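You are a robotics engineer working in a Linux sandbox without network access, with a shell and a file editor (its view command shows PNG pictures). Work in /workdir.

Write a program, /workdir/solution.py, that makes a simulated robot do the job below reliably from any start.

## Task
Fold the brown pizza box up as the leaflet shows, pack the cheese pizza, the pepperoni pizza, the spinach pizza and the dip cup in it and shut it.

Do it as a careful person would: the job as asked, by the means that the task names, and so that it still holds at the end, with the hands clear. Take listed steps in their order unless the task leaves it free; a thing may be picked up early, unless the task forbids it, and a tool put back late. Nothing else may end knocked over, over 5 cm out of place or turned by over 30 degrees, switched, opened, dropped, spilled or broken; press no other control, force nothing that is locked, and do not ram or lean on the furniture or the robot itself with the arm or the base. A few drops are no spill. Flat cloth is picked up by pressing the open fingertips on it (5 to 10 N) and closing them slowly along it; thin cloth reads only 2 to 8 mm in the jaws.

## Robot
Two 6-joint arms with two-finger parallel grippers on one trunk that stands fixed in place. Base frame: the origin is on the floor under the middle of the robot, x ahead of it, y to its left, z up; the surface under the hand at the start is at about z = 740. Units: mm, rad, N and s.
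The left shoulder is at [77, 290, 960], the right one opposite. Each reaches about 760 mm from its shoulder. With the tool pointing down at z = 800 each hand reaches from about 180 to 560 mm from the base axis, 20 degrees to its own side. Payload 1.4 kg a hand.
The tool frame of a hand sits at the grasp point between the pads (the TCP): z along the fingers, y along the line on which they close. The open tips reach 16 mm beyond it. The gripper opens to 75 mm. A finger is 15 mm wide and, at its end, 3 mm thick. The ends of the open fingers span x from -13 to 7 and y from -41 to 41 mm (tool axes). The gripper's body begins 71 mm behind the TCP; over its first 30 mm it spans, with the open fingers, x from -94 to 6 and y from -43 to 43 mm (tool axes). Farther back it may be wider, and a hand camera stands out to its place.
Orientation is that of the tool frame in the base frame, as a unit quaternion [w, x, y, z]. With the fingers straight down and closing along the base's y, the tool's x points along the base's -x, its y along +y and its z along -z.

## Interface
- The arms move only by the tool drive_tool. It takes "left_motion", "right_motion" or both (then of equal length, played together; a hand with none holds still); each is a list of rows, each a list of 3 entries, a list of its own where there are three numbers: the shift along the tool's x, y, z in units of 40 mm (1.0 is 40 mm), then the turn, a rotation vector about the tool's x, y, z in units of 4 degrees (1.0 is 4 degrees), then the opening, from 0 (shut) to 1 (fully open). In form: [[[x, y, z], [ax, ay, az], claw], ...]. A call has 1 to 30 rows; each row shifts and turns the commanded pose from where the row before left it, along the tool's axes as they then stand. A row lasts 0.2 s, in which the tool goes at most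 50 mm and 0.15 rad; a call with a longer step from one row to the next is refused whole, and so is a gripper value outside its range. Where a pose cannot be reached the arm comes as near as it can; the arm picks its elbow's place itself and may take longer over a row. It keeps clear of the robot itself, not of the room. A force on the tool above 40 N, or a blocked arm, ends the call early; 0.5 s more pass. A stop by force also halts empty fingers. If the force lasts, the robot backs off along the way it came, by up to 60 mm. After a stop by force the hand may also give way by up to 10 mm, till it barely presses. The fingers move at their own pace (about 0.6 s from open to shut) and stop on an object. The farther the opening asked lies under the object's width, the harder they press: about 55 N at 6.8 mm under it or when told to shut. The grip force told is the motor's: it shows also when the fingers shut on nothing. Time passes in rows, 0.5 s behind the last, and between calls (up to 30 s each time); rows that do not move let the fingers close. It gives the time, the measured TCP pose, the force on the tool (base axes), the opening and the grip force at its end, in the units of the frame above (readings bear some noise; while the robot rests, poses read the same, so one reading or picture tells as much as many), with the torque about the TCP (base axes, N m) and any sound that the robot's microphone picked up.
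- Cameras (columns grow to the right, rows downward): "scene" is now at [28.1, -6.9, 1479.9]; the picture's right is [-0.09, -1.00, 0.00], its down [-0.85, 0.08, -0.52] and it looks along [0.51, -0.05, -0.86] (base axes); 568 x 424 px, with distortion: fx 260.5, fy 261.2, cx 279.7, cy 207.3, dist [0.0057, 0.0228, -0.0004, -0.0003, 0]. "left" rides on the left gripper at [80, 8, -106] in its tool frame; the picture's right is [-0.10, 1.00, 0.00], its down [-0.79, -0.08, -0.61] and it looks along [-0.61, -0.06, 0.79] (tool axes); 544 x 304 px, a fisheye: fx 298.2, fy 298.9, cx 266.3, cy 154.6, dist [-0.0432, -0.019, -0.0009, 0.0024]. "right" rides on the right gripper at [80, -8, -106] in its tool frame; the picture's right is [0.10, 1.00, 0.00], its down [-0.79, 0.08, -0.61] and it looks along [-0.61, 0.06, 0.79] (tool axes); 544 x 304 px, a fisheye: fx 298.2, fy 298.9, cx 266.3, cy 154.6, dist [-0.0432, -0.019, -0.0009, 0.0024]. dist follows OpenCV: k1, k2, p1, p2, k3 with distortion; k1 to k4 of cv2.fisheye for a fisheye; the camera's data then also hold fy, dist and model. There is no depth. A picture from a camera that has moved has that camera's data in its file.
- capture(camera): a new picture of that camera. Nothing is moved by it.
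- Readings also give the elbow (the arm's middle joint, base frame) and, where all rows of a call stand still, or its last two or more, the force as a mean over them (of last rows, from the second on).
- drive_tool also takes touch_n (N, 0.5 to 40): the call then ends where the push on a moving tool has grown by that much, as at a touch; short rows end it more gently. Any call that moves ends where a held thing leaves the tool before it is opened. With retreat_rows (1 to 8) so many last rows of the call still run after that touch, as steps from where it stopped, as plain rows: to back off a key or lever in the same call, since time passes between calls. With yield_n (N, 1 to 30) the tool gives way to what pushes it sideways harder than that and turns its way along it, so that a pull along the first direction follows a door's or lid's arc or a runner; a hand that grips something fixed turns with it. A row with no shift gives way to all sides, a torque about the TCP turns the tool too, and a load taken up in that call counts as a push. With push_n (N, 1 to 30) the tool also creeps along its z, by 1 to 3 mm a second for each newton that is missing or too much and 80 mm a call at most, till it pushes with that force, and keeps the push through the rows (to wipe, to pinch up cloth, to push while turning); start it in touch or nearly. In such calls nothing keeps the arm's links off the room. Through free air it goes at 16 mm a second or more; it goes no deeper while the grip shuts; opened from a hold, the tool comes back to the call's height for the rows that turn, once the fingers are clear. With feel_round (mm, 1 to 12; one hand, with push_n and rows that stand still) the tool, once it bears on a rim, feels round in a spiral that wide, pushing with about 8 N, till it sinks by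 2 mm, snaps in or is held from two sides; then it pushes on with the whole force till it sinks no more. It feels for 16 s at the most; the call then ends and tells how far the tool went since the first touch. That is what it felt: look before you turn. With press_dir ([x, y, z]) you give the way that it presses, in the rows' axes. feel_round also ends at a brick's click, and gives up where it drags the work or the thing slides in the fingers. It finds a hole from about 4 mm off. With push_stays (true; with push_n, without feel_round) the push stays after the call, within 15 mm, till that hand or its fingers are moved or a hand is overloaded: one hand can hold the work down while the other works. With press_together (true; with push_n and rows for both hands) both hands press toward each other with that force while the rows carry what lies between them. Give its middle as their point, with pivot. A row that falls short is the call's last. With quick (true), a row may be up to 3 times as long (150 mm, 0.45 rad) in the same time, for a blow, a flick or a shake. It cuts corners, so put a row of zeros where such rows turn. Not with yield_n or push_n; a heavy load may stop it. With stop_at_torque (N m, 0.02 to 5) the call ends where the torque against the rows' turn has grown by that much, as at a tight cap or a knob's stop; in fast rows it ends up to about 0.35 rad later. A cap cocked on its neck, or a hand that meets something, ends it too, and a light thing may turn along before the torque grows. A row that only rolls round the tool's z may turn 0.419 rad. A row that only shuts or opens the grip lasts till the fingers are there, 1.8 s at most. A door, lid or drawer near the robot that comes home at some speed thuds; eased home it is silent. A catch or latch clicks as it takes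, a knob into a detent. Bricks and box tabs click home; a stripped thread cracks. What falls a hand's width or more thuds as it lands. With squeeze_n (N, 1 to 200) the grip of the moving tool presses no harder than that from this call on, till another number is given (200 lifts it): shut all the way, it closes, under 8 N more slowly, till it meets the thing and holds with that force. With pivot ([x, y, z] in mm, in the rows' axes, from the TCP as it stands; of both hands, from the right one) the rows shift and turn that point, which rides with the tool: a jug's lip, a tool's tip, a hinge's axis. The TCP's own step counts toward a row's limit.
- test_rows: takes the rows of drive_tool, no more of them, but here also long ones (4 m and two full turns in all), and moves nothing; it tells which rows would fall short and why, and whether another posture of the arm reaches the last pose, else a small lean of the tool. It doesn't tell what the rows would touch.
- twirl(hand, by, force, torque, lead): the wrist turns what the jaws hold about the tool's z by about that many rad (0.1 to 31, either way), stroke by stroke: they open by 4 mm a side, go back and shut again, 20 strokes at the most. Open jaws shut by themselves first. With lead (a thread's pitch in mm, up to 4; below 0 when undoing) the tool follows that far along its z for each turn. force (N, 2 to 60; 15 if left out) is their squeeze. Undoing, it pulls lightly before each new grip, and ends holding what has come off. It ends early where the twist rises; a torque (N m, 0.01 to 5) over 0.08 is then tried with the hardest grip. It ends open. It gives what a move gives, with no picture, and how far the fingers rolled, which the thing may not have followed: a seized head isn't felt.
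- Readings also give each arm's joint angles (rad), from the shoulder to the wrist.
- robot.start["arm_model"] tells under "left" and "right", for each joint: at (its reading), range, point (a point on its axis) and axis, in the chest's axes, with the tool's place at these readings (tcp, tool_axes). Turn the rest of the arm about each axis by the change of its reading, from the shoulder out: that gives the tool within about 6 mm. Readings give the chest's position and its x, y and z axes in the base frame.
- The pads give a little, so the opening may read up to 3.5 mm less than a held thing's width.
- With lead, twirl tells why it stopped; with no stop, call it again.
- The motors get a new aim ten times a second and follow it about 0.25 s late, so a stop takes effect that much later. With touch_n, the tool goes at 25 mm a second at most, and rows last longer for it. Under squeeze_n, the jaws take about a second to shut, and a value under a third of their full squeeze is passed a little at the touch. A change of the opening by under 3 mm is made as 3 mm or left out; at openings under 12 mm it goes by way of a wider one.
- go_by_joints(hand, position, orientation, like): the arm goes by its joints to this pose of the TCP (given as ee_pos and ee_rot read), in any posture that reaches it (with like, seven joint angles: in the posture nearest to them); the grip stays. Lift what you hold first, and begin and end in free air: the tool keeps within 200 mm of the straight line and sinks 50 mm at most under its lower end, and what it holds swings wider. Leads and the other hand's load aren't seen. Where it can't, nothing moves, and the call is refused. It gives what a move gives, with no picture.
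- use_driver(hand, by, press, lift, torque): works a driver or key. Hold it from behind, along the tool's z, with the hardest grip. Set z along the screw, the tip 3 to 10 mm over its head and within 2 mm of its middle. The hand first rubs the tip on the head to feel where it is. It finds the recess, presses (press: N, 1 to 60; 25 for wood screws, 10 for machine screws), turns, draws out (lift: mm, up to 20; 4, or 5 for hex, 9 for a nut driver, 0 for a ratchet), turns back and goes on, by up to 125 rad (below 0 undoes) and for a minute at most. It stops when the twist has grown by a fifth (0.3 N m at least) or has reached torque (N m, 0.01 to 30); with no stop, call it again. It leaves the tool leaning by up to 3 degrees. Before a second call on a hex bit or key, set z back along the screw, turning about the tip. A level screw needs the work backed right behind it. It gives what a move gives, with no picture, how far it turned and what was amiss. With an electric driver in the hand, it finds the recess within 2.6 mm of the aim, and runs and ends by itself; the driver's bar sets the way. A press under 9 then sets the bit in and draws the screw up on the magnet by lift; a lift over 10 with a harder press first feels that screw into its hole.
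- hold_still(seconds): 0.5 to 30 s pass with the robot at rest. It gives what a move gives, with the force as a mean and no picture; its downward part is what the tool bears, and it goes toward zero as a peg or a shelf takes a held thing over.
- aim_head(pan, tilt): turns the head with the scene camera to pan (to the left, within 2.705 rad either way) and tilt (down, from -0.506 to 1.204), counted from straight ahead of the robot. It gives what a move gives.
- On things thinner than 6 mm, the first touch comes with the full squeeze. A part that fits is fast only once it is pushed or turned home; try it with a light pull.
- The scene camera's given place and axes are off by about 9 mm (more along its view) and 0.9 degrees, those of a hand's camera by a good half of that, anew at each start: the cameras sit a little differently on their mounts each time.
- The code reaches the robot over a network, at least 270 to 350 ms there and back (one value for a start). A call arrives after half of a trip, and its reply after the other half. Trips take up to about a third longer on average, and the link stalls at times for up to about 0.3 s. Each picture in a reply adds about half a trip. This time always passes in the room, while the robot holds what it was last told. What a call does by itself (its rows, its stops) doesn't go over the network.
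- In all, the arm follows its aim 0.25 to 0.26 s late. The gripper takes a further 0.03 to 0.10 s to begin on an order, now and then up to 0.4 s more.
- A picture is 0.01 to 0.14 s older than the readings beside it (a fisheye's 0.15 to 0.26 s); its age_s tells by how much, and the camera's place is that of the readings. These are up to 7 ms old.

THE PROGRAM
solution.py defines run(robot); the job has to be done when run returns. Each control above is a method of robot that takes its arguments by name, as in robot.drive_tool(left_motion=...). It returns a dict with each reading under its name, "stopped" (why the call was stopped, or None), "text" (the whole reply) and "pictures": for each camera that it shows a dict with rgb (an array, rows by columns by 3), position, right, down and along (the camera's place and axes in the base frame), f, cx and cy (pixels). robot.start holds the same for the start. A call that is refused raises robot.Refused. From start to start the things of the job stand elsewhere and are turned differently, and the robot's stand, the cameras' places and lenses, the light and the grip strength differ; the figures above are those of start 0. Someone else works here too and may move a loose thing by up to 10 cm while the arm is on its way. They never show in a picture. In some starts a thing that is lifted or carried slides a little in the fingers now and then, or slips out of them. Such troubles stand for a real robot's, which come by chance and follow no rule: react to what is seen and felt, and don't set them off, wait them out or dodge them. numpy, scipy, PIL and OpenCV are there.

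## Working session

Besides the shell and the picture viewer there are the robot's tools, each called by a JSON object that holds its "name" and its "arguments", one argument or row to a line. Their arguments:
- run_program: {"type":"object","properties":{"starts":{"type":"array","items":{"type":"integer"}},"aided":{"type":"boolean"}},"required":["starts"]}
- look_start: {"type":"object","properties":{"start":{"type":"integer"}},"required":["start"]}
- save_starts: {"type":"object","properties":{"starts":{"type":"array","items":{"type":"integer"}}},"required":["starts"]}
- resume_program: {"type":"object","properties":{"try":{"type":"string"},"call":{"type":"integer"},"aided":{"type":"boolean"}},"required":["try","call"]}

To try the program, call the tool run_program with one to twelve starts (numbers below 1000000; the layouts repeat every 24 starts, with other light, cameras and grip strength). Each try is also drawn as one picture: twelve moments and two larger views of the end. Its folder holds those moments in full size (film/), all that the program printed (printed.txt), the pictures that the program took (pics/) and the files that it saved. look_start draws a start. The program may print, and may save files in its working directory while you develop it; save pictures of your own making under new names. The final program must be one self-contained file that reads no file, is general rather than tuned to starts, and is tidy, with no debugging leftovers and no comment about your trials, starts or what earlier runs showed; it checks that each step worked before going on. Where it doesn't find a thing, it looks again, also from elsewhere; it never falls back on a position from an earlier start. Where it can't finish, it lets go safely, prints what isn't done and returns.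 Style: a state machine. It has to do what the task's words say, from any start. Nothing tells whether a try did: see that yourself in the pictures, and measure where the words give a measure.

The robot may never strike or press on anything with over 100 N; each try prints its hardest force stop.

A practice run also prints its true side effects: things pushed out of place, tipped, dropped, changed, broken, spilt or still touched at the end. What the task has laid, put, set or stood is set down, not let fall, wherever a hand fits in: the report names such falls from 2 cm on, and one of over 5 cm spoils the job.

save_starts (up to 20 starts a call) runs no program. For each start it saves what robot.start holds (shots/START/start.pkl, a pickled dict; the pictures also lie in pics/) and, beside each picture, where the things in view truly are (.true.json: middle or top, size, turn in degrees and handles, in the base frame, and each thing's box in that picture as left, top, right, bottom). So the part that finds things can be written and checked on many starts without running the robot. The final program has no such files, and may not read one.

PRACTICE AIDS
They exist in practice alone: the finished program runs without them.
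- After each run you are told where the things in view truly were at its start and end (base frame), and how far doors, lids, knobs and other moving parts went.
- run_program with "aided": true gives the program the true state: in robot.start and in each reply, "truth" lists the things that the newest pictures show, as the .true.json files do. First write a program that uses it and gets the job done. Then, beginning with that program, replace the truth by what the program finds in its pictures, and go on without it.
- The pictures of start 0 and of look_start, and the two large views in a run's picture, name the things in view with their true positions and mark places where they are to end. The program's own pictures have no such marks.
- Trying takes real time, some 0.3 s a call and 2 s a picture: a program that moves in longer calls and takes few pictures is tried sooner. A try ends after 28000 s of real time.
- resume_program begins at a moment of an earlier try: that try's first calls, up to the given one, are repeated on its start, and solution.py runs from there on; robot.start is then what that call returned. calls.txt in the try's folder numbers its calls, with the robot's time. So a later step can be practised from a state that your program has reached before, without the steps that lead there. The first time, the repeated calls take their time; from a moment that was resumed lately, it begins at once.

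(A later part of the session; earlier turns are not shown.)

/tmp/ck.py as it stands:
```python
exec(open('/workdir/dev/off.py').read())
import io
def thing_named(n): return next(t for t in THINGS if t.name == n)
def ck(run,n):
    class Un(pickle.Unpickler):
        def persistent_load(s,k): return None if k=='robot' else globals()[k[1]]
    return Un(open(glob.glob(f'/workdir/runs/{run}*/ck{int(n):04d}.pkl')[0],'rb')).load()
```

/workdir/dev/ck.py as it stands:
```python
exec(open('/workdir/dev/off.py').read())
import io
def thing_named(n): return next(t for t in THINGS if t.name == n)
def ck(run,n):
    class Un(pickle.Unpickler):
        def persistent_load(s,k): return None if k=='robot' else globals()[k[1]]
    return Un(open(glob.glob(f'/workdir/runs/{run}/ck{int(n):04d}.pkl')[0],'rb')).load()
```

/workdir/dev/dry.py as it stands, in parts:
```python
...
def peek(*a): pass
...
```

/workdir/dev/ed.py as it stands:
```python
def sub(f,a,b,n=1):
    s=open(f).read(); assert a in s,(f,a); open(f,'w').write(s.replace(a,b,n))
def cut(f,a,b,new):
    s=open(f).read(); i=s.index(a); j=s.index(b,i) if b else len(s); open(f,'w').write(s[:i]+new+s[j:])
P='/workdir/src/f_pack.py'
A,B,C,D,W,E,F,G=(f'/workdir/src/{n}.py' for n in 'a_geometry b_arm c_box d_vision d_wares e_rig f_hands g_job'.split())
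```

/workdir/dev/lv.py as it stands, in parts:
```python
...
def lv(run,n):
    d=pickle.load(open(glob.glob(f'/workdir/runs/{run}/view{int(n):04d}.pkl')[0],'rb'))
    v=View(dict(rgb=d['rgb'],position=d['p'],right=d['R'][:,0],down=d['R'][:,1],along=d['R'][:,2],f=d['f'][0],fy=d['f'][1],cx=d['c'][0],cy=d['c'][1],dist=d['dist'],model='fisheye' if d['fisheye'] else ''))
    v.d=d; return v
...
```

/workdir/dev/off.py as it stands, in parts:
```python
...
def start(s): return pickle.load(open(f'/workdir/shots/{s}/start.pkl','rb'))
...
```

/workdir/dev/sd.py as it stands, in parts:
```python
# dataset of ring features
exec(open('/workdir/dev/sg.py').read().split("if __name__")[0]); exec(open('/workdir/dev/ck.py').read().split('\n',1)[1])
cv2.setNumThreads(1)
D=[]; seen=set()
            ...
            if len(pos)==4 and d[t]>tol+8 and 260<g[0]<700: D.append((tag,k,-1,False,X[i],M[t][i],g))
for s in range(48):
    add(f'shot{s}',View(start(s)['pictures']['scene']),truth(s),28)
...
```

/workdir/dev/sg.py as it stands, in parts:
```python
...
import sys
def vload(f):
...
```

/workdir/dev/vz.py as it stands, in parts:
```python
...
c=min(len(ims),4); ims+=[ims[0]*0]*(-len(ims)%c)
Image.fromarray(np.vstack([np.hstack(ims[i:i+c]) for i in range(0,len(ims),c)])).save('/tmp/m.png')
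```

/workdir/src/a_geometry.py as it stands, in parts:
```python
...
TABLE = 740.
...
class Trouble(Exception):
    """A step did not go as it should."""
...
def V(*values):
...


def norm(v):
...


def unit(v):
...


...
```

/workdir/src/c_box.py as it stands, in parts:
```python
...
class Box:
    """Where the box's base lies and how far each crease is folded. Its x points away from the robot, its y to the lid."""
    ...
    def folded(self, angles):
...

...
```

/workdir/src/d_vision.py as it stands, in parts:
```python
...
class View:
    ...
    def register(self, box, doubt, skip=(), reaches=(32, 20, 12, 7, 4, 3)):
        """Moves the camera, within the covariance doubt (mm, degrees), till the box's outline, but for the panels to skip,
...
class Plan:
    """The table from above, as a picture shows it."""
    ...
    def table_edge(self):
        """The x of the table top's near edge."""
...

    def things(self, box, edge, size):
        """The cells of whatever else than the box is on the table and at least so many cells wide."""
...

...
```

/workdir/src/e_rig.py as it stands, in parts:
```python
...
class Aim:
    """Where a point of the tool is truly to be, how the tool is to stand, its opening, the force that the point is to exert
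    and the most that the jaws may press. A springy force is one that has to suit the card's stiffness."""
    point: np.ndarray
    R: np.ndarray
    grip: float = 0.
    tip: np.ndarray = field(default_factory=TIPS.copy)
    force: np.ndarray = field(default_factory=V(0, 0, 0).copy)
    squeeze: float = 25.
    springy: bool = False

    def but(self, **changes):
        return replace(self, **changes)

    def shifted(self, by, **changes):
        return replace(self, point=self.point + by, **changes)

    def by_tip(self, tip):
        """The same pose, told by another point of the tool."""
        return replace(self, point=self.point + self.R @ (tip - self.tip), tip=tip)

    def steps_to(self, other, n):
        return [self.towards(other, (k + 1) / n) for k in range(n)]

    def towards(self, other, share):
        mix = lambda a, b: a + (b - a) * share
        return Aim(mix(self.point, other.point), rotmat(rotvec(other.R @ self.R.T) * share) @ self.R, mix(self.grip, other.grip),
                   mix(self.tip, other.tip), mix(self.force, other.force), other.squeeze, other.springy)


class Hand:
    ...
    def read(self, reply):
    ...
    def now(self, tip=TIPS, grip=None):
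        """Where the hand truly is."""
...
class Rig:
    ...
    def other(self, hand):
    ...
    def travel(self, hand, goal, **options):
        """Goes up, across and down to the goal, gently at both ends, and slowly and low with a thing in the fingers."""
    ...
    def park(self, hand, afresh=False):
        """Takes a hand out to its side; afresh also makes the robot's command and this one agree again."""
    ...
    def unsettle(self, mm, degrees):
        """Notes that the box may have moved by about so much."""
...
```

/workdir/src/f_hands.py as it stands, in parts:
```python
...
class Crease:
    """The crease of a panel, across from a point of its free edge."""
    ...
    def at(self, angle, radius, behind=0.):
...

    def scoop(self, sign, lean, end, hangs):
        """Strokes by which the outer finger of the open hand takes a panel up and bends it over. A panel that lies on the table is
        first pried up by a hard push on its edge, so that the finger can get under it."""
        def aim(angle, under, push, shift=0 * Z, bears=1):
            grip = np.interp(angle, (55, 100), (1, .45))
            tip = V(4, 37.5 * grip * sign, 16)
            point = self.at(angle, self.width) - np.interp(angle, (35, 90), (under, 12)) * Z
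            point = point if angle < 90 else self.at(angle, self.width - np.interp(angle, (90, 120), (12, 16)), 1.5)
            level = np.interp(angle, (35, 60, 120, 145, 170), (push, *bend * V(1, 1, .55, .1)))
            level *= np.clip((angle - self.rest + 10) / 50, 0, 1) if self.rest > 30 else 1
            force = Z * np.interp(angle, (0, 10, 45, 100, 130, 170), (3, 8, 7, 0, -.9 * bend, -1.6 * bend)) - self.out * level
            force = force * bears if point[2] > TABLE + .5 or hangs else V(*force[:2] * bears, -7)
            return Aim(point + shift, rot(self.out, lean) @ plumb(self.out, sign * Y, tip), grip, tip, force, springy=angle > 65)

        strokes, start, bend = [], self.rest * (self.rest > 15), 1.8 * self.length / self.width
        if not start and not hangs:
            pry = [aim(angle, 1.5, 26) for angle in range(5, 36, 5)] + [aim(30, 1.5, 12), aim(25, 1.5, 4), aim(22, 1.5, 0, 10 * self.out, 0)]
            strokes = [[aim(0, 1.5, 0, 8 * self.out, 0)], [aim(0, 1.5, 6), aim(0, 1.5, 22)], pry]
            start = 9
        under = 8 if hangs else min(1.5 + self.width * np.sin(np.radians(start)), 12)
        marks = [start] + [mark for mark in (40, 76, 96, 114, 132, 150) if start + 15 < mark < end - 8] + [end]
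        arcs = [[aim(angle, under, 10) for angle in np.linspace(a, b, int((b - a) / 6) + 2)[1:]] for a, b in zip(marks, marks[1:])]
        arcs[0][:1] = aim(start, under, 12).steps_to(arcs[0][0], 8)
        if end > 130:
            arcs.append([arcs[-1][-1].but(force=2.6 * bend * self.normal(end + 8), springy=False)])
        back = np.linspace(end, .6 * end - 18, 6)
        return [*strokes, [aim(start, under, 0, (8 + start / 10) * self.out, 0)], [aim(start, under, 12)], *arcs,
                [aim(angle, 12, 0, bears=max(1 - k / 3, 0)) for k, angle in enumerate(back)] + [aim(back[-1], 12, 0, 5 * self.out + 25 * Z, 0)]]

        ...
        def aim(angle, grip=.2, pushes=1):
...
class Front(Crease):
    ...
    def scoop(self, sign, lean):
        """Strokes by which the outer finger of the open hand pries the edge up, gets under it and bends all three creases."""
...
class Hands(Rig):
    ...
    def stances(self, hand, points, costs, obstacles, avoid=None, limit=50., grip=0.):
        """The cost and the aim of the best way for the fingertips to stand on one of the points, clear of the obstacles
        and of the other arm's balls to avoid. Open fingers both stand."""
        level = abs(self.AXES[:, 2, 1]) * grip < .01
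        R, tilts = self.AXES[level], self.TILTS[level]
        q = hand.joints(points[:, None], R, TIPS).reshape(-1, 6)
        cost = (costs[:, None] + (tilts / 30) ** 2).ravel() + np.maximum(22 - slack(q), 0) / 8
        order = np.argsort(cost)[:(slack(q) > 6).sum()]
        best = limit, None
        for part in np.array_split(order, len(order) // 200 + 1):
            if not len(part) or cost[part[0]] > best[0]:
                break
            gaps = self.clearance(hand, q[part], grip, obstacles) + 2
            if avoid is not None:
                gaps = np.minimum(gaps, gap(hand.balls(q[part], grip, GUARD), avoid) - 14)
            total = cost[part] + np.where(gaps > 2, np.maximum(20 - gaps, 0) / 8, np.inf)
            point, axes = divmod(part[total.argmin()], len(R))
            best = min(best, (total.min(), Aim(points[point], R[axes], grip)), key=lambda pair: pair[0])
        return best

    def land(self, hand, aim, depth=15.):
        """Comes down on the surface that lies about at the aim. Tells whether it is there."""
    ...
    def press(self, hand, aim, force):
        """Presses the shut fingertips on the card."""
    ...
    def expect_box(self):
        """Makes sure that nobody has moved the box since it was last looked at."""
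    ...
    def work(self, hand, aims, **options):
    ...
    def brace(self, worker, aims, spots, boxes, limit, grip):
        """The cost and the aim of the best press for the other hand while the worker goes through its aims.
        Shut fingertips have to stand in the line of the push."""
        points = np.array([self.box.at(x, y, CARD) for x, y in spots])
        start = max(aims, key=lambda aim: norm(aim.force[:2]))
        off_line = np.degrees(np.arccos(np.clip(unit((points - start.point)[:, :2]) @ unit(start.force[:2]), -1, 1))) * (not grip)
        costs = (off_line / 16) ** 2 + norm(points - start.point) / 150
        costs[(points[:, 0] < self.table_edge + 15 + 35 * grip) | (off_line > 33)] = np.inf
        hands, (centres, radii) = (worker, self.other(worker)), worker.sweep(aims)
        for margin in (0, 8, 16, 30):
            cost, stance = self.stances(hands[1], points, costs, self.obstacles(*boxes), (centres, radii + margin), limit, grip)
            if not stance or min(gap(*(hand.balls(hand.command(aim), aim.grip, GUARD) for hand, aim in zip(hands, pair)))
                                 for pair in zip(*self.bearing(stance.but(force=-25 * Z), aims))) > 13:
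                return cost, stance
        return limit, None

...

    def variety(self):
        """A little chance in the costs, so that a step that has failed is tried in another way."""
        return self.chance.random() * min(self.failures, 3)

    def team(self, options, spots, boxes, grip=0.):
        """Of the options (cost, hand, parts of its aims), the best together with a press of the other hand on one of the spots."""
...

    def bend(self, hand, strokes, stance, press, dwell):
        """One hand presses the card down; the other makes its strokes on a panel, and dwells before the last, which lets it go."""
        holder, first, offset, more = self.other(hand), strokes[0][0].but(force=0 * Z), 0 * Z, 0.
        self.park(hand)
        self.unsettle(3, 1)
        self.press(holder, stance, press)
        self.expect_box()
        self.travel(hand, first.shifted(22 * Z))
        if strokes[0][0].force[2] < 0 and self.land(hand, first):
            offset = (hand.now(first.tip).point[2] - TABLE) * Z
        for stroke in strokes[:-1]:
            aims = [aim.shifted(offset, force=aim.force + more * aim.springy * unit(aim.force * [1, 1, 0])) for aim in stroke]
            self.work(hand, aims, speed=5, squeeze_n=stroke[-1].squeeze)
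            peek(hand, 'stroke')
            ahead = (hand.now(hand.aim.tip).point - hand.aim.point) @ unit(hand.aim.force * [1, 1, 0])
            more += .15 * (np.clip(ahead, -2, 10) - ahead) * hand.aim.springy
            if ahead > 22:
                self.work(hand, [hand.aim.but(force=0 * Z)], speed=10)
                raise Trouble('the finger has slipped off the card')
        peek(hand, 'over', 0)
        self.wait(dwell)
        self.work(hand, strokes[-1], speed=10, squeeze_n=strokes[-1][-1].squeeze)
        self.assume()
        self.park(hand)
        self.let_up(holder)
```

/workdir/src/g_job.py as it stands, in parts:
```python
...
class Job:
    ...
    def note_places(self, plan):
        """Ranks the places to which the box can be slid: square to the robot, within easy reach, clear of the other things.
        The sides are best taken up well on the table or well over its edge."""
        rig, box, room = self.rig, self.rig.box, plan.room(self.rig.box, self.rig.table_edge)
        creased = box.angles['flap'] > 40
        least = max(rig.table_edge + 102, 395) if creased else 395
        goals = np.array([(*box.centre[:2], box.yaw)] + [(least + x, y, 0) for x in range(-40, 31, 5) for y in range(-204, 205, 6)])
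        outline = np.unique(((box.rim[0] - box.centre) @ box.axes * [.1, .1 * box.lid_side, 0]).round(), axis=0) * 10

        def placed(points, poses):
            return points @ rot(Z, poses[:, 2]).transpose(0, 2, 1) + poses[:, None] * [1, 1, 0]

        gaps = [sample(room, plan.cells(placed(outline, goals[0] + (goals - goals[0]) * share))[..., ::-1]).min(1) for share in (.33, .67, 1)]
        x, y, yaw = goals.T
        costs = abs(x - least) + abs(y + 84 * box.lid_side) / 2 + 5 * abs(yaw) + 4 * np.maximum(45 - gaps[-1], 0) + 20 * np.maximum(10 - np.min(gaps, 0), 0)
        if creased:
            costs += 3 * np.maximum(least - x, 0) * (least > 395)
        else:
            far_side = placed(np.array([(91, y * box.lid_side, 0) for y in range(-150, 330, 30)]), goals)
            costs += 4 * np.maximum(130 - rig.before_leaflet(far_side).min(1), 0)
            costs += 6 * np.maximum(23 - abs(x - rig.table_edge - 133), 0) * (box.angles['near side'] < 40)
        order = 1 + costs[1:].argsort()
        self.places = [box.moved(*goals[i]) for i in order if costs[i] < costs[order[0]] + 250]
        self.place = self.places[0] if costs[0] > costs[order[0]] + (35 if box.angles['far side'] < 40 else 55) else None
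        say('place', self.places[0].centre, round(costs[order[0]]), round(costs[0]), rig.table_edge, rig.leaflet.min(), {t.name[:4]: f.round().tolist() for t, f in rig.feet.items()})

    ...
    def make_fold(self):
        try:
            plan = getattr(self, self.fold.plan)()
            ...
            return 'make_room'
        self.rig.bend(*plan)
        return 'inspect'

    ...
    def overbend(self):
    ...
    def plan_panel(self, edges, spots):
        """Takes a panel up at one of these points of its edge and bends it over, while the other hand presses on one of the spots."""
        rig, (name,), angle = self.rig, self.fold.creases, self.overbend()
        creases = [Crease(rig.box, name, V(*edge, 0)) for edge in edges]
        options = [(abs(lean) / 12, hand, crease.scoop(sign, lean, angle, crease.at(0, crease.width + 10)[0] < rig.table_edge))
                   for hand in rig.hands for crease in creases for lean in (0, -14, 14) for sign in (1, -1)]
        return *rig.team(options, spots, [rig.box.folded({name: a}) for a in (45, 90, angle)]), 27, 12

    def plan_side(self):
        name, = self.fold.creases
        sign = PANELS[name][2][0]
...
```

```bash
cd /workdir; cat src/d_vision.py
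```

```text
# ---------------------------------------------------------------- pictures

def sample(image, uv):
    """An image's values at a row or a table of places."""
    uv = np.asarray(uv, np.float32)
    if uv.ndim == 2:
        return sample(image, np.r_[uv, [(0, 0)]][None])[0, :-1]
    return cv2.remap(image, uv[..., 0], uv[..., 1], cv2.INTER_LINEAR, borderMode=cv2.BORDER_REPLICATE)


def is_green(log_rgb):
    red, green, blue = np.moveaxis(log_rgb, -1, 0)
    return (green - red > .11) & (green - blue > .05)


class View:
    """A picture with its camera's place and lens."""

    def __init__(self, picture):
        self.rgb = picture['rgb']
        self.p = V(*picture['position'])
        self.R = Rotation.from_matrix(np.c_[picture['right'], picture['down'], picture['along']]).as_matrix()
        self.f, self.c = V(picture['f'], picture.get('fy', picture['f'])), V(picture['cx'], picture['cy'])
        self.dist, self.fisheye = V(*picture.get('dist', [0] * 5)), picture.get('model') == 'fisheye'
        rgb = cv2.GaussianBlur(self.rgb.astype(np.float32), (0, 0), .7) + 6
        self.brown, light = (rgb[..., 0] - rgb[..., 1]) / cv2.GaussianBlur(rgb[..., :2].mean(2), (0, 0), 4), np.log(rgb.mean(2))
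        black = ((rgb.max(2) < 81) & (np.ptp(rgb, axis=2) < 14)).astype(np.uint8)
        self.hidden = cv2.dilate(cv2.morphologyEx(black, cv2.MORPH_OPEN, np.ones((4, 4))), np.ones((7, 7))).astype(np.float32)
        warm = np.log(rgb[..., 0] / rgb[..., 2]) - self.table_colour @ V(1, 0, -1)
        by_table = cv2.dilate(is_green(np.log(rgb)).astype(np.uint8), np.ones((5, 5)))
        self.card = np.clip(np.where(by_table, self.brown * 8 - .2, (warm - .37) * 10), -1, 1) * (1 - self.hidden)
        down, right = np.gradient(light)
        self.grain = cv2.GaussianBlur(np.dstack([right ** 2, 2 * right * down, down ** 2]), (0, 0), 1.5 if self.fisheye else .7)

    def pixels(self, points):
        """Pixels of points given in the camera's axes."""
        k, xy = self.dist, points[..., :2]
        if self.fisheye:
            r = norm(xy) + 1e-9
            angle = np.minimum(np.arctan2(r, points[..., 2]), 1.45)
            return xy * (angle * np.polyval([*k[3::-1], 1], angle ** 2) / r)[..., None] * self.f + self.c
        xy = xy / np.maximum(points[..., 2:], 1e-3)
        r2 = (xy ** 2).sum(-1)[..., None]
        slant = 2 * xy * (xy @ k[3:1:-1])[..., None] + r2 * k[3:1:-1]
        return (xy * np.polyval([k[4], k[1], k[0], 1], r2) + slant) * self.f + self.c

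    def project(self, points):
        return self.pixels((points - self.p) @ self.R)

    def rays(self, uv):
        K = V([self.f[0], 0, self.c[0]], [0, self.f[1], self.c[1]], [0, 0, 1])
        undo = cv2.fisheye.undistortPoints if self.fisheye else cv2.undistortPoints
        xy = undo(np.asarray(uv, float).reshape(-1, 1, 2), K, self.dist[:4] if self.fisheye else self.dist)[:, 0]
        return unit(np.c_[xy, np.ones(len(xy))]) @ self.R.T

    def on_level(self, points, z):
        """Where the rays through these points meet that level."""
        ray = points - self.p
        return self.p + ray * (z - self.p[2]) / np.minimum(ray[..., 2:], -1e-3)

    def anchor(self, old, new):
        """Moves the camera along with the box, where that turns out to lie elsewhere."""
        turn = rot(Z, new.yaw - old.yaw)
        self.p, self.R = new.centre + turn @ (self.p - old.centre), turn @ self.R

    def shows(self, points, margin=4):
        uv = self.project(points)
        ahead = unit(points - self.p) @ self.R[:, 2] > .3
        return ahead & (uv > margin).all(-1) & (uv < V(*self.rgb.shape[1::-1]) - 1 - margin).all(-1)

    @cached_property
    def table_colour(self):
        shown = np.log(self.rgb + 12.)
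        green = is_green(shown)
        return np.median(shown[green] if green.any() else shown[0], 0)

    def colours(self, points):
        """Redness, blueness and brightness at these points: logarithms, counted from those of the table."""
        shown = np.log(sample(self.rgb, self.project(points)) + 12.) - self.table_colour
        return (shown @ V([1, 0, 0], [-1, -1, 1], [0, 1, 0])).astype(np.float32)

    def outline(self, box, wanted=True):
        """Of the wanted border points, those in view: their indices, where the card's colour ends, outward normals in the picture,
        and whether card lies behind them. A cut face in view is dark, so the colour ends short of it."""
        index = np.flatnonzero(wanted & self.shows(box.rim[0]))
        point, along, out, normal = (part[index] for part in box.rim)
        ray = unit(point - self.p)
        away = unit(np.cross(along, ray))
        away *= np.sign((away * out).sum(1))[:, None]
        face = np.sign((away * normal).sum(1)) * np.where(box.CUT[index] & ((out * ray).sum(1) < 0), -.5, 1)
        point = point + normal * face[:, None] * CARD / 2
        uv = self.project(point)
        across = unit(self.project(point + along) - uv)[:, ::-1] * [1, -1]
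        across *= np.sign((across * (self.project(point + away) - uv)).sum(1))[:, None]
        before, *behind = box.hits(self.p, point + V(0, 1.5, 5)[:, None, None] * away, box.OWNER[index])
        seen = (before > .985) & (abs((along * ray).sum(1)) < .95) & (sample(self.hidden, uv) == 0)
        return index[seen], point[seen], across[seen], np.isfinite(behind).any(0)[seen]

    def unclaimed(self, box, moving):
        """The pixels that are away from the cut edges that stay."""
        mask = np.ones(self.card.shape, np.float32)
        for u, v in self.project(self.outline(box, box.CUT & ~moving)[1]).round().astype(int):
            cv2.circle(mask, (u, v), 5 if self.fisheye else 1, 0, -1)
        return mask

    def match(self, box, moving, unclaimed):
        """How well the box explains the picture: by the card that it covers, and by the moving cut edges,
        which show as a row of flutes where they face the camera and else as a line."""
        point, _, out, _ = box.rim
        uv, mask = self.project(point), np.zeros(self.card.shape, np.uint8)
        for i in range(len(NAMES)):
            cv2.fillPoly(mask, [(uv[box.OWNER == i] * 8).round().astype(np.int32)], 1, shift=3)
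        index, _, across, _ = self.outline(box, box.CUT & moving)
        fluted = (out * unit(self.p - point)).sum(1)[index, None] > .4
        u, v = np.moveaxis([across, np.where(fluted & self.fisheye, across[:, ::-1] * [1, -1], across)], -1, 0)
        sharp = np.sqrt(abs((sample(self.grain, uv[index]) * np.dstack([u * u, u * v, v * v])).sum(-1)))
        cell = norm(box.centre - self.p) / self.f[0] / 4
        return self.card[mask > 0].sum() * cell ** 2 + (np.minimum(sharp / .08, 1.5) - .4).mean(0) @ sample(unclaimed, uv[index])

    def steps(self, uv, across, reach):
        """How far along each normal the step from card to table lies, whether there is one, and whether the ground would show one."""
        offsets = np.arange(-reach - 2, reach + 2.1, .5)
        line = uv[:, None] + across[:, None] * offsets[:, None]
        brown = np.mean([sample(self.brown, line + along * (across[:, None, ::-1] * [1, -1])) for along in (-2.5, 0, 2.5)], 0)
        offsets = offsets[4:-4]
        step = (brown[:, :-8] - brown[:, 8:]) * (sample(self.hidden, line[:, 4:-4]) == 0) * (brown[:, :-8] > 0)
        best = (step * (1 - .3 * (offsets / reach) ** 2)).argmax(1)
        top = step[np.arange(len(best)), best]
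        weight = np.maximum(step - .6 * top[:, None], 0) * (abs(offsets - offsets[best][:, None]) < 3)
        found = (top > .13) & (best > 0) & (best < len(offsets) - 1)
        return (weight * offsets).sum(1) / (weight.sum(1) + 1e-9), found, found | (abs(brown[:, -1]) > .13)

    def register(self, box, doubt, skip=(), reaches=(32, 20, 12, 7, 4, 3)):
        """Moves the camera, within the covariance doubt (mm, degrees), till the box's outline, but for the panels to skip,
        lies on the picture's. Gives the share of the outline that does, the camera's move and the doubt that is left."""
        p0, R0, move, prior = self.p, self.R, np.zeros(6), np.linalg.inv(doubt)
        for reach in reaches:
            _, point, across, backed = self.outline(box, ~box.carried(skip))
            point, across = point[~backed], across[~backed]
            if len(point) < 20:
                return 0., move, doubt
            offset, found, telling = self.steps(self.project(point), across, reach)
            goal = self.project(point) + across * offset[:, None]

            def miss(p, R):
                return ((self.pixels((point - p) @ R) - goal) * across).sum(1)

            for scale in np.maximum(reach * V(.6, .3, .2, .12), .5):
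                error = miss(self.p, self.R)
                J = np.c_[(*(miss(self.p + axis, self.R) - error for axis in np.eye(3)),
                           *(10 * (miss(self.p, rot(axis, .1) @ self.R) - error) for axis in np.eye(3)))]
                weight = found / (1 + (error / scale) ** 2) ** 2 / (4 * scale ** 2)
                known = J.T @ (J * weight[:, None]) + prior
                move = move - np.linalg.solve(known, J.T @ (weight * error) + prior @ move)
                self.p, self.R = p0 + move[:3], rotmat(np.radians(move[3:])) @ R0
        return (found & (abs(error) < 1.4)).sum() / max(telling.sum(), 20), move, np.linalg.inv(known)

    def camera_shift(self, p, R):
        """How far (tool axes) a hand's camera sits from its given place, from the open fingers' tips in its picture."""
        tips, seen = p + V([6, -39.5, 16], [6, 39.5, 16]) @ R.T, []
        for u, v in self.project(tips).round().astype(int):
            crop = cv2.resize(self.rgb[v - 22:v + 30, u - 26:u + 26].max(2), None, fx=4, fy=4, interpolation=cv2.INTER_CUBIC)
            finger, ground = np.percentile(crop[-40:], 8), np.percentile(crop[:100], 30)
            if ground - finger < 35:
                return None
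            _, label, stats, _ = cv2.connectedComponentsWithStats((crop < .55 * finger + .45 * ground).astype(np.uint8))
            rows, columns = np.nonzero(label == 1 + stats[1:, cv2.CC_STAT_AREA].argmax())
            apex = columns[rows < rows.min() + 10]
            if rows.min() < 8 or np.ptp(apex) > 44:
                return None
            seen.append((u - 26.5 + (apex.mean() + .5) / 4, v - 22.5 + rows.min() / 4))
        across = [np.eye(3) - np.outer(ray, ray) for ray in self.rays(seen)]
        return R.T @ (np.linalg.solve(sum(across), sum(A @ tip for A, tip in zip(across, tips))) - self.p)


def fold_to_fit(views, guesses, names, spreads=(25, 12, 6, 3, 1.5)):
    """The box, bred from the guesses by changing the named creases, that best explains the views."""
    chance, moving = np.random.default_rng(0), guesses[0].carried(names)
    angles = np.array([[box.angles[name] for name in names] for box in guesses])
    least, most = np.array([Box.range_of(name) for name in names]).T
    least, most = np.maximum(least, angles.min(0) - 35), np.minimum(most, angles.max(0) + 30)
    masks = [view.unclaimed(guesses[-1], moving) for view in views]

    def rated(tried):
        box = guesses[0].folded(dict(zip(names, tried)))
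        odd = np.minimum(abs(tried - angles) / 6, 4).sum(1).min() + 100 * (box.rim[0][:, 2].min() < TABLE - 3)
        return sum(view.match(box, moving, mask) * (1 if view.fisheye else .5) for view, mask in zip(views, masks)) - odd, tried, box

    pool = [rated(tried) for tried in angles]
    for spread in spreads:
        for parent in itertools.islice(itertools.cycle(pool[:]), 24 * len(names) + 8):
            turns = chance.normal(0, spread, len(names)) * (chance.random(len(names)) < 1.7 / len(names))
            pool.append(rated(np.clip(parent[1] + turns, least, most)))
        pool = sorted(pool, key=lambda entry: -entry[0])[:4]
    return pool[0][2]


class Plan:
    """The table from above, as a picture shows it."""
    CELL = 4.
    CORNER = V(100, -860)
    GRID = np.stack(np.meshgrid(np.arange(100, 1000, CELL), np.arange(-860, 860, CELL), [TABLE], indexing='ij'), -1)[:, :, 0]

    def __init__(self, view):
        self.view = view
        uv = view.project(self.GRID)
        self.rgb = sample(view.rgb, uv).astype(np.float32) + 6
        red, green, blue = np.moveaxis(np.log(self.rgb), -1, 0)
        self.green = is_green(np.log(self.rgb))
        self.card = (red - green > .06) & (red - blue > .3)

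    def cells(self, points):
        """Row and column of points, with fractions."""
        return (points[..., :2] - self.CORNER) / self.CELL

    def shadow(self, box):
        """The cells that the box covers in the picture."""
        mask = np.zeros(self.green.shape, np.uint8)
        for (R, origin), (*_, corners) in zip(box.frames, PANELS.values()):
            ground = self.view.on_level(origin + corners @ R[:, :2].T, TABLE)
            cv2.fillPoly(mask, [(self.cells(ground)[:, ::-1] * 8).round().astype(np.int32)], 1, shift=3)
        return mask

    def search(self, boxes, span):
        """Of these boxes, each shifted by up to span, the one that best fits the card on the table, and its score before it."""
        evidence = (self.card.astype(np.float32) - self.green) * (self.GRID[..., 0] > self.table_edge())
        n, best = int(span / self.CELL), (-np.inf, None)
        for box in boxes:
            inside = self.shadow(box)
            pattern = (inside - 1.5 * (cv2.dilate(inside, np.ones((9, 9))) - inside)).astype(np.float32)
            x, y, w, h = cv2.boundingRect((pattern != 0).astype(np.uint8))
            score = cv2.matchTemplate(np.pad(evidence, n)[y:y + h + 2 * n, x:x + w + 2 * n], pattern[y:y + h, x:x + w], cv2.TM_CCORR)
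            shift = (V(*np.unravel_index(score.argmax(), score.shape)) - n) * self.CELL
            best = max(best, (score.max(), box.moved(*(box.centre[:2] + shift), box.yaw)), key=lambda pair: pair[0])
        return best

    def table_edge(self):
        """The x of the table top's near edge."""
        bright = self.rgb[..., 1] > .7 * np.percentile(self.rgb[..., 1][self.green], 30)
        top = cv2.morphologyEx((self.green & bright).astype(np.uint8), cv2.MORPH_OPEN, np.ones((3, 9)))[:, abs(self.GRID[0, :, 1]) < 520]
        return self.CORNER[0] + (np.percentile(top.argmax(0)[top.any(0)], 30) - .5) * self.CELL

    def things(self, box, edge, size):
        """The cells of whatever else than the box is on the table and at least so many cells wide."""
        x, y = self.GRID[..., 0], self.GRID[..., 1]
        things = ~self.green & (cv2.dilate(self.shadow(box), np.ones((5, 5))) == 0) & (x > edge + 12) & (abs(y) < 700)
        return cv2.morphologyEx(things.astype(np.uint8), cv2.MORPH_OPEN, np.ones((size, size)))

    def leaflet(self, box):
        """For each column, the least x of the leaflet's foot there and close by."""
        cells = cv2.dilate(self.things(box, 540, 31), np.ones((17, 17))) & self.things(box, 540, 4)
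        cells = cv2.dilate(cells, np.ones((1, 17)))
        return np.where(cells.any(0), self.GRID[cells.argmax(0), 0, 0], 1000)

    def room(self, box, edge):
        """For each cell, the distance to the nearest thing on the table other than the box."""
        return cv2.distanceTransform(1 - self.things(box, edge, 4), cv2.DIST_L2, 5) * self.CELL

    def boards(self, box, edge, feet):
        """Points all over what is on the table near these places."""
        cells = self.GRID[::3, ::3][self.things(box, edge, 9)[::3, ::3] > 0]
        return cells[cdist(cells, feet).min(1) < 80] if len(feet) else cells[:0]
```

```bash
cd /workdir; sed -i 's/^for s in range(48):/for s in sorted(map(int,os.listdir("\/workdir\/shots"))):/; s/^cv2.setNumThreads(1)/import os; cv2.setNumThreads(1)/' dev/sd.py; (OMP_NUM_THREADS=1 nohup python3 dev/sd.py > /tmp/sd.txt 2>&1 &) ; cat > /tmp/e1.py <<'E'
exec(open('/workdir/dev/ed.py').read())
# pry
sub(F,'''    def scoop(self, sign, lean, end, hangs):
        """Strokes by which the outer finger of the open hand takes a panel up and bends it over. A panel that lies on the table is
        first pried up by a hard push on its edge, so that the finger can get under it."""''','''    def scoop(self, sign, lean, end, hangs, pry):
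        """Strokes by which the outer finger of the open hand takes a panel up and bends it over. A panel that lies on the table is
        first pried up by a push of so many newtons on its edge, so that the finger can get under it."""''')
sub(F,'''            pry = [aim(angle, 1.5, 26) for angle in range(5, 36, 5)] + [aim(30, 1.5, 12), aim(25, 1.5, 4), aim(22, 1.5, 0, 10 * self.out, 0)]
            strokes = [[aim(0, 1.5, 0, 8 * self.out, 0)], [aim(0, 1.5, 6), aim(0, 1.5, 22)], pry]
''','''            up = [aim(angle, 1.5, pry) for angle in range(5, 36, 5)] + [aim(30, 1.5, 12), aim(25, 1.5, 4), aim(22, 1.5, 0, 17 * self.out, 0)]
            strokes = [[aim(0, 1.5, 0, 8 * self.out, 0)], [aim(0, 1.5, 6), aim(0, 1.5, .9 * pry).but(feels=True)], up]
''')
sub(F,"[aim(start, under, 0, (8 + start / 10) * self.out, 0)]","[aim(start, under, 0, (12 + start / 20) * self.out, 0)]")
sub(E,'''A springy force is one that has to suit the card's stiffness."""''','''A springy force is one that has to suit the card's stiffness. At an aim that feels,
    the point bears on a firm edge, which shows how far off the readings are."""''')
sub(E,'''    springy: bool = False
''','''    springy: bool = False
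    feels: bool = False
''')
cut(F,"    def bend(self","        peek(hand, 'over', 0)",'''    def bend(self, hand, strokes, stance, press, dwell, more):
        """One hand presses the card down; the other makes its strokes on a panel, with so many newtons more than planned where
        the card springs, and dwells before the last, which lets it go."""
        holder, first, offset, slips = self.other(hand), strokes[0][0].but(force=0 * Z), 0 * Z, 0
        self.park(hand)
        self.unsettle(3, 1)
        self.press(holder, stance, press)
        self.expect_box()
        self.travel(hand, first.shifted(22 * Z))
        if strokes[0][0].force[2] < 0 and self.land(hand, first):
            offset = (hand.now(first.tip).point[2] - TABLE) * Z
        for stroke in strokes[:-1]:
            aims = [aim.shifted(offset, force=aim.force + more * aim.springy * unit(aim.force * [1, 1, 0])) for aim in stroke]
            self.work(hand, aims, speed=5, squeeze_n=stroke[-1].squeeze)
            peek(hand, 'stroke')
            push = hand.aim.force * [1, 1, 0]
            ahead = (hand.now(hand.aim.tip).point - hand.aim.point) @ unit(push)
            offset = offset + np.clip(ahead - .28 * norm(push), 0, 7) * unit(push) * hand.aim.feels
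            more += .15 * (np.clip(ahead, -2, 10) - ahead) * hand.aim.springy
            slips = (slips + 1) * (ahead > 20)
            if slips > 1 or ahead > 45:
                self.work(hand, [hand.aim.but(force=0 * Z)], speed=10)
                raise Trouble('the finger has slipped off the card')
''')
sub(G,"self.rig.bend(*plan)","self.rig.bend(*plan, self.farther[self.fold] / 10)")
sub(F,"cost = (costs[:, None] + (tilts / 30) ** 2).ravel()","cost = (costs[:, None] + (tilts / 30) ** 2 + 1.5 * (tilts > 40)).ravel()")
sub(F,"costs = (off_line / 16) ** 2 + norm(points - start.point) / 150","costs = (off_line / 16) ** 2 + norm(points - start.point) / 150 + self.variety(len(points))")
sub(F,'''    def variety(self):''','''    def variety(self, size=None):''')
sub(F,"self.chance.random() * min(self.failures, 3)","self.chance.random(size) * min(self.failures, 3)")
cut(G,'        """Takes a panel up at one of these points',"        return *rig.team(options, spots, [rig.box.folded({name: a}) for a in (45, 90, angle)])",'''        """Takes a panel up at one of these points of its edge and bends it over, while the other hand presses on one of the spots.
        The edge of a flat panel has to lie well on the table or hang over."""
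        rig, (name,), angle = self.rig, self.fold.creases, self.overbend()
        creases = [Crease(rig.box, name, V(*edge, 0)) for edge in edges]
        margins = [crease.at(0, crease.width)[0] - rig.table_edge for crease in creases]
        options = [(abs(lean) / 12, hand, crease.scoop(sign, lean, angle, margin < 0, (18, 24, 15)[rig.failures % 3]))
                   for crease, margin in zip(creases, margins) if not -7 < margin < 20 or crease.rest > 15
                   for hand in rig.hands for lean in (0, -14, 14) for sign in (1, -1)]
''')
sub(G,'''            costs += 6 * np.maximum(23 - abs(x - rig.table_edge - 133), 0) * (box.angles['near side'] < 40)
''','''        for name, edge in (('near side', V(-140, 0, 0)), ('near wing', V(-127.7, 250 * box.lid_side, 0))):
            costs += 8 * np.maximum(22 - abs(placed(edge[None], goals)[:, 0, 0] - rig.table_edge - 6.5), 0) * (box.angles[name] < 15)
''')
sub(G,"The sides are best taken up well on the table or well over its edge.","Flat panels are best taken up well on the table or well over its edge.")
E
python3 /tmp/e1.py; cat dev/dry.py
```

```text
# kinematic dry run of the whole job on a layout: dry.py start...
exec(open('/workdir/dev/off.py').read())
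import sys, traceback, copy
cv2.setNumThreads(1)
if os.environ.get('UP'): exec(open('/workdir/src/g_job.py').read().replace("        elif loose:","        elif loose and box.folds(LID) > 35:"))
class Fake:
    Refused=KeyError
    def __init__(s,n): s.n=0; s.t=0; s.start=start(n); s.guard=99
    def bind(s,job): s.job=job; s.pose={h.name:h.arm.pose(h.sent) for h in job.rig.hands}; s.grip={h.name:h.aim.grip for h in job.rig.hands}
    def reply(s):
        r={'stopped':None,'text':'','clock':s.t}
        for h in s.job.rig.hands:
            p,R=s.pose[h.name]; r[h.name+'_ee_pos']=p; r[h.name+'_ee_rot']=np.roll(Rotation.from_matrix(R).as_quat(),1); r[h.name+'_width']=max(75*s.grip[h.name],s.job.thing.width-1 if s.job.thing else 2.5)
            low=min((p+R@V(2,y*s.grip[h.name],16))[2] for y in (-37.5,37.5)); r[h.name+'_force']=[0,0,8 if low<742 else 0]
        return r
    def drive_tool(s,**k):
        s.n+=1; n=max(len(v) for a,v in k.items() if a.endswith('_motion')); s.t+=.2*n+.85
        for i in range(n):
            for h in HANDS:
                if h+'_motion' in k:
                    d,w,g=k[h+'_motion'][i]; p,R=s.pose[h]; assert norm(V(*d))*40<=50 and norm(np.radians(V(*w)*4))<=.15,(d,w)
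                    s.pose[h]=(p+R@V(*d)*40,R@rotmat(np.radians(V(*w)*4))); s.grip[h]=g
            s.guard=min(s.guard,gap(*[h.balls(h.arm.joints(*s.pose[h.name]),s.grip[h.name],GUARD) for h in s.job.rig.hands]))
        return s.reply()
    def hold_still(s,seconds): s.n+=1; s.t+=seconds; return s.reply()
    def go_by_joints(s,**k): s.n+=1; return s.reply()
LOUD=os.environ.get('LOUD')
def say(*a):
    global COST
    if a[0] in('team','transfer'): COST=a[1] if a[0]=='team' else f'({a[2]},{a[4]})'
    if LOUD: print('    ',*a)
def peek(*a): pass
truly=measured=peek
Rig.view=lambda s,h=None: None
Hand.now=(lambda old: lambda s,tip=TIPS,grip=None: s.aim.by_tip(tip).but(force=0*Z) if hasattr(s,'aim') else old(s,tip,grip))(Hand.now)
Rig.felt=Hands.expect_box=lambda *a: None
Hand.load=lambda s: s.aim.force
Hands.bear_down=lambda *a: None
Lid.felt_by=lambda s,h: (0,176)
def dry(n,first=None):
    global sightings,locate,Plan,COST
    T=truth(n); fake=Fake(n); job=Job(fake); fake.bind(job); rig=job.rig; job.calibrated=True
    v=View(fake.start['pictures']['scene']); rig.box=truebox(T['brown pizza box'])
    feet={t:V(*T[t.name]['centre'][:2],752) for t in THINGS if t.name in T}
    class P(Plan0):
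        def __init__(s,view):
            s.view=v; s.green=np.ones(s.GRID.shape[:2],bool)
            for a,b in ((0,2),(1,3)):
                p,q=(V(*T[THINGS[k].name]['centre'][:2]) for k in (a,b)); u=unit(q-p); d=s.GRID[...,:2]-(p+q)/2
                s.green&=(abs(d@u)>100)|(abs(d@u[::-1].__mul__([1,-1]))>42)
        table_edge=lambda s: edge
        leaflet=lambda s,b: leaf
    edge=Plan0(v).table_edge(); leaf=np.where(abs(Plan0.GRID[0,:,1]+20)<260,np.maximum(Plan0(v).leaflet(rig.box),605),1000); Plan=P
    Packer.things_in=lambda s,view: dict(feet)
    sightings=lambda view,level,k=0: {t:[f] for t,f in feet.items()}
    locate=lambda view,thing,top: top
    def inspect(self):
        for h in rig.hands: rig.park(h)
        rig.box=rig.box.folded(rig.outcomes[1 if len(rig.outcomes[0])==3 and 'lid' in rig.outcomes[0] else -1]); feet.update({t:f for t,f in rig.feet.items() if rig.box.holds(f)}); self.note_table(v)
        vs=[]
        for _ in range(2*bool(rig.outcomes[-1])*(not os.environ.get('NOLOOK'))):
            h,a=rig.vantage(self.fold.creases,vs)
            rig.look_from(h,a); rig.park(h); vs.append(copy.copy(h.lens_at(a)))
        if rig.box.folds(FRONT)>LOCKED: rig.clicks=2; rig.box=rig.box.folded({e+m:90 for e in('near ','far ') for m in('side','front ear')})
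        rig.outcomes=[{}]; return 'choose'
    Job.inspect=inspect
    def low(s,hand,way):
        w=LOWERED(s,hand,way); out.append(f'h{hand.arm.pose(w)[0][:,2].max()-760:.0f}'); return w
    Rig.lowered=low
    for h in rig.hands: rig.park(h)
    state='inspect'; out=[]; t0=time.time()
    while state:
        COST=''; fake.guard=99
        if first and state not in ('inspect','choose','shift'):
            if first in (state,job.fold.plan[5:] if state=='make_fold' else ''): first=None
            else:
                keep=Hands.team,Hands.bend,Hands.vantage,Hands.look_from,Packer.transfer; Hands.team=lambda *a,**k:(); Hands.bend=Hands.look_from=lambda *a,**k:None; Hands.vantage=lambda *a:(rig.hands[0],rig.hands[0].aim)
                Packer.transfer=lambda s,t,f: s.feet.update({t:s.box.at(0,0,3)})
                getattr(job,state)(); state=job.inspect(); Hands.team,Hands.bend,Hands.vantage,Hands.look_from,Packer.transfer=keep; continue
        try: new=getattr(job,state)()
        except Trouble as e:
            out.append(f'!!{state}: {e}'); 
            if LOUD: traceback.print_exc(limit=-3)
            if state in('inspect','shift') or len(out)>40: break
            for h in rig.hands: h.cargo=None
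            rig.withdraw(); new='inspect'; out.append('')
            if state=='pack': job.note_packed(rig.box.at(0,0)); job.packed={t:(s if norm(s[:2])>1 else V(0,500,0)) for t,s in job.packed.items()}
        if state not in('inspect','choose','finish'): out.append(f'{job.fold.plan[5:] if state=="make_fold" else state}{COST}'+(str(rig.box.centre[:2]) if state=='shift' else ''))
        if fake.guard<9: out.append(f'GUARD{fake.guard:.0f}')
        state=new
    print(n,edge,' '.join(out),f't={fake.t:.0f} cpu={time.time()-t0:.0f}',flush=True)
Plan0=Plan; LOWERED=Rig.lowered
if __name__=='__main__':
    for n in sys.argv[1:]: dry(int(n),os.environ.get('FIRST'))
```

```bash
cd /workdir; cat dev/sh.sh; for s in 22 6; do echo "== $s"; grep -v "^#.*heard" runs/085_start$s/printed.txt | cut -c1-200 | tr '\n' ';' | sed 's/TRUE \[/T[/g; s/  */ /g' | fold -w 4000; echo; done
```

```text
#!/bin/bash
# sh.sh run [from] : trace of the shutting
awk -F'[# ]' -v a=${2:-0} '$2>=a' /workdir/runs/$1/detail.txt | sed -n '/== shut\|shut l\|shut r/,$p' | grep "TRUE\|slope\|== \|got" | sed "s/^#[0-9]* //; s/\[ */[/g; s/  */ /g; s/\. / /g; s/'//g; s/TRUE \[[0-9]* \([-0-9]*\) [^]]*\] [0-9]*/\1/; s/slope //; s/\(near\|far\|inner\|front\|wall\) [a-z ]*: [0-9]*,* *//g; s/back wall/W/g; s/: /=/g" | uniq | tr '\n' ' ' | sed 's/==/\n==/g'; echo
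== 22
[5 calibrate] [46 side] got 94/94 -38/-39 -38/-39;[85 side] make_fold: the finger has slipped off the card;got 3/3 1/0 3/0;[117 side] got 94/95 -40/-40 -39/-40;[150 ear] got 96/92 90/92;[179 shift] [199 ear] got 97/95 92/92;[227 shift] [247 shift] [267 front] got 51/52 51/47 13/15;[304 shift] [325 shift] [345 tuck] #358 heard: click, click;got 87/89 73/89 95/90;[375 ear] got 80/78;[401 ear] got 91/88;[428 wing] got 104/104;[470 shift] [488 shift] [507 shift] [527 wing] make_fold: the finger has slipped off the card;got 34/33;[559 wing] got 105/104;[591 shift] [611 flap] got 64/62;[646 shift] [667 pack] [685 pack] [702 pack] [720 pack] [736 lid] [736 make_room] [736 shift] [757 lid] [757 make_room] [757 shift] [778 lid] got 35/26 29/40;[813 shut] shut: a move ended early: stopped in row 3 (left hand): the force on the tool passed its limit at 43 N (the readings are from after the stop); the commanded pose is now the measured one;got 48/48 48/48 67/63;[836 shut] got 49/47 46/49 50/47;[865 shut] got 86/88 94/94 53/86;[898 finish] The box is folded, packed and shut.;[898 None] ;
== 6
[6 calibrate] [47 shift] [67 side] make_fold: the finger has slipped off the card;got 1/0 1/1 2/0;[101 shift] [122 side] make_fold: the finger has slipped off the card;got 1/0 1/1 2/0;[157 shift] [176 side] make_fold: the finger has slipped off the card;got 1/0 2/1 1/0;[210 side] got 93/94 -40/-38 -39/-38;[249 shift] [269 side] got 89/88 -19/-18 -18/-18;[302 shift] [324 side] make_fold: the box is not where it was;got 89/88 -19/-18 -19/-18;[347 ear] got 95/93 91/92;[375 ear] got 92/90 88/89;[402 front] got 52/52 59/56 0/2;[438 tuck] #454 heard: click, click;got 91/90 75/80 95/100;[469 ear] #487 the right forearm leant on something, up to 13 N;got 83/83;[499 ear] got 91/89;[526 wing] got 103/104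;[564 wing] got 55/56;[597 wing] got 68/72;[631 wing] got 105/104;[662 flap] got 71/75;[697 shift] [715 pack] [733 pack] [751 pack] [769 pack] [786 lid] [786 make_room] [786 shift] [805 lid] make_fold: a move ended early: stopped in row 13 (right hand): the force on the tool passed its ;got 0/0 9/10;[832 lid] Traceback (most recent call last):; File "solution.py", line 1890, in make_fold; plan = getattr(self, self.fold.plan)(); File "solution.py", line 1986, in plan_lid; options = [(abs(lean) / 12, hand, Lid(rig.box).lift(sign, lean)) for hand in rig.hands for lean in (0, -14, 14) for sign in (1, -1)]; ~~~~~~~~~~~~~~~~~^^^^^^^^^^^^; File "solution.py", line 1235, in lift; strokes = [[pinch(start, .6, 30), pinch(start, .6)], [pinch(start)] * 4, [pinch(slope) for slope in np.linspace(start, 58, 12)[1:]],; ~~~~~~~~~~~~~~~~~~~~~~~~~~~~~~~~~~~~~~~~~~~~~~~~~~~~~~~~~~~~~~~~~~~~~~~~~~~~~~~~~~~~~~~~~~~~~~~~~~~~~~~~~~~~~~~~~~~~~~~~~~; [pinch(slope) for slope in (46, 34, 22)] + [pinch(20, .5)] * 2 + [pinch(20, .5, 35)]] * (self.slope < 14); ~~~~~~~~~~~~~~~~~~~~~~~~~~~~~~~~~~~~~~~~~~~~~~~~~~~~~~~~~~~~~~~~~~~~~~~~~~~~~~~~~~~~~~^~~~~~~~~~~~~~~~~~~;TypeError: can't multiply sequence by non-int of type 'numpy.bool';
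```

```bash
cd /workdir; grep "place \|== shift\|fit scene" runs/085_start22/detail.txt | sed 's/{.*//; s/  */ /g' | cut -c1-130 | awk '/fit scene/{l=$0; next} /place/{print $0, "|", l; next} {print}' | sed 's/fit scene//' | head -50; cat /tmp/sd.txt
```

```text
#46 place [395. -66. 740.] 73 70 238.0 600.0  | #46  0.96 [394.2 -44.4 -6. ] err [ 5.2 -3.4 -0. ]
#77 place [390. -66. 740.] 74 85 234.0 596.0  | #77  0.97 [396. -44.6 -5.4] err [ 2. -2.6 -0.4]
#109 place [395. -66. 740.] 57 65 238.0 604.0  | #109  0.98 [391.3 -45. -4.9] err [ 6.3 -3. 0.1]
#142 place [410. -24. 740.] 260 309 238.0 604.0  | #142  0.97 [390.4 -45.2 -5. ] err [ 5.4 -3.2 -0. ]
#171 place [410. -12. 740.] 259 326 234.0 600.0  | #171  0.98 [389.1 -45.6 -5.3] err [ 5.1 -3.6 -0.3]
#179 == shift t=559
#199 place [420. -12. 740.] 335 380 234.0 600.0  | #199  0.98 [409.6 -8.8 -0.3] err [ 3.6 -3.8 -0.3]
#219 place [415. 42. 740.] 314 416 234.0 600.0  | #219  0.98 [410. -9. 0.] err [ 3. -3. 0.]
#227 == shift t=706
#247 place [380. -84. 740.] 399 460 234.0 600.0  | #247  0.98 [417.4 42.9 0. ] err [ 4.4 -4.1 0. ]
#247 == shift t=752
#267 place [395. -78. 740.] 131 162 234.0 600.0  | #267  0.98 [376.6 -92. -0.4] err [ 3.6 -1. -0.4]
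#296 place [395. -84. 740.] 145 247 238.0 600.0  | #296  0.98 [376.5 -91.9 0.1] err [ 3.5 -1.9 -0.9]
#304 == shift t=914
#325 place [400. 42. 740.] 228 361 234.0 600.0  | #325  0.96 [395.7 -82.2 -0. ] err [ 3.7 -1.2 -0. ]
#325 == shift t=962
#345 place [410. 42. 740.] 288 322 234.0 600.0  | #345  0.97 [401.9 45.8 -0. ] err [ 4.9 -2.2 -0. ]
#367 place [405. 54. 740.] 307 341 234.0 600.0  | #367  0.98 [402. 45.9 0. ] err [ 4. -2.1 0. ]
#393 place [405. 48. 740.] 305 344 234.0 604.0  | #393  0.99 [402.7 41.3 -0.6] err [ 4.7 -0.7 -0.6]
#420 place [405. -78. 740.] 253 281 235.59999999999997 600.0  | #420  0.98 [403.5 39.5 -0.6] err [ 5.5 -2.5 -0.6]
#462 place [415. 36. 740.] 309 368 230.0 596.0  | #462  0.99 [403.9 40.9 -0.7] err [ 0.9 -3.1 -0.7]
#470 == shift t=1403
#488 place [425. -60. 740.] 330 397 238.0 604.0  | #488  0.98 [418.7 35.9 0.5] err [ 5.7 -2.1 -0.5]
#488 == shift t=1446
#507 place [380. -66. 740.] 372 471 238.0 604.0  | #507  0.98 [432.8 -65.1 0.7] err [ 6.8 -1.1 -0.3]
#507 == shift t=1491
#527 place [395. -84. 740.] 112 165 238.0 604.0  | #527  0.99 [377. -64.2 0.2] err [6. 0.8 0.2]
#551 place [390. 30. 740.] 114 242 234.0 604.0  | #551  0.98 [376.8 -62.7 0.3] err [ 5.8 1.3 -0.7]
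#583 place [395. -84. 740.] 144 306 234.0 600.0  | #583  0.99 [376.2 -64.1 0.4] err [ 5.2 -0.1 -0.6]
#591 == shift t=1759
#611 place [400. -84. 740.] 213 214 238.0 604.0  | #611  0.99 [400.3 -83.3 0. ] err [ 6.3 -0.3 0. ]
#638 place [425. -84. 740.] 70 145 238.0 604.0  | #638  0.99 [400. -83. -0.1] err [ 6. -0. -0.1]
#646 == shift t=1904
#667 place [425. -84. 740.] 242 237 238.0 600.0  | #667  0.99 [425.9 -83.1 -0.5] err [ 4.9 -0.1 -0.5]
#685 place [425. -84. 740.] 242 222 234.0 604.0  | #685  0.99 [426.4 -83.1 -0.5] err [ 5.4 -0.1 -0.5]
#702 place [425. -84. 740.] 242 214 234.0 600.0  | #702  0.99 [426.9 -83.1 -0.5] err [ 5.9 -0.1 -0.5]
#720 place [425. -84. 740.] 242 208 238.0 604.0  | #720  0.99 [426.9 -83. -0.5] err [ 5.9 -0. -0.5]
#736 place [395. -84. 740.] 380 346 238.0 600.0  | #736  0.99 [427. -83.1 -0.5] err [ 6. -0.1 -0.5]
#736 == shift t=2122
#757 place [425. -84. 740.] 54 157 234.0 604.0  | #757  0.99 [395.1 -84.7 0.8] err [ 6.1 -0.7 -0.2]
#757 == shift t=2169
#778 place [425. -84. 740.] 86 317 234.0 604.0  | #778  0.99 [400.6 27.7 0.3] err [ 7.6 -2.3 0.3]
#805 place [425. -84. 740.] 86 291 238.0 604.0  | #805  1.00 [400.2 24.9 0.8] err [ 7.2 -3.1 -0.2]
#828 place [425. -84. 740.] 102 248 238.0 608.0  | #828  0.96 [406.4 9.7 0.4] err [10.4 -7.3 -0.6]
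#857 place [425. -84. 740.] 102 202 238.0 608.0  | #857  0.97 [408.4 14.4 0.1] err [ 9.4 -4.6 -0.9]
#890 place [ 420. -156. 740.] 61 206 234.0 600.0  | #890  0.99 [408. 16.1 -0. ] err [ 5. 2.1 -1. ]
```

```bash
cd /workdir; cat > dev/rm.py <<'E'
# rm.py run n... : things mask of scene views
exec(open('/workdir/dev/sg.py').read().split("if __name__")[0])
tiles=[]
for a in sys.argv[2:]:
    run,n=(a.split(':') if ':' in a else (sys.argv[1],a))
    v,d=vload(f'/workdir/runs/{run}/view{int(n):04d}.pkl'); b=d['box']; box=Box(*b['centre'][:2],b['yaw'],b['lid_side'],b['angles'])
    v.register(box,np.diag(np.repeat([8.,1],3)**2))
    p=Plan(v); e=p.table_edge(); m=eval(os.environ.get('EX','p.things(box,e,4)')); im=np.clip(p.rgb,0,255).astype(np.uint8)
    im=cv2.resize(im,None,fx=2,fy=2); M=cv2.resize(m.astype(np.uint8),None,fx=2,fy=2,interpolation=0); im[(M-cv2.erode(M,np.ones((3,3))))>0]=(255,0,255)
    tiles.append(im[:320,130:730][::-1,::-1])
tiles+=[tiles[0]*0]*(len(tiles)%2)
cv2.imwrite('/tmp/m.png',np.vstack([np.hstack(tiles[i:i+2]) for i in range(0,len(tiles),2)])[...,::-1])
E
python3 dev/rm.py 085_start22 109 142 247 488 667 778; cat /tmp/sd.txt
```

```text
(no output)
```

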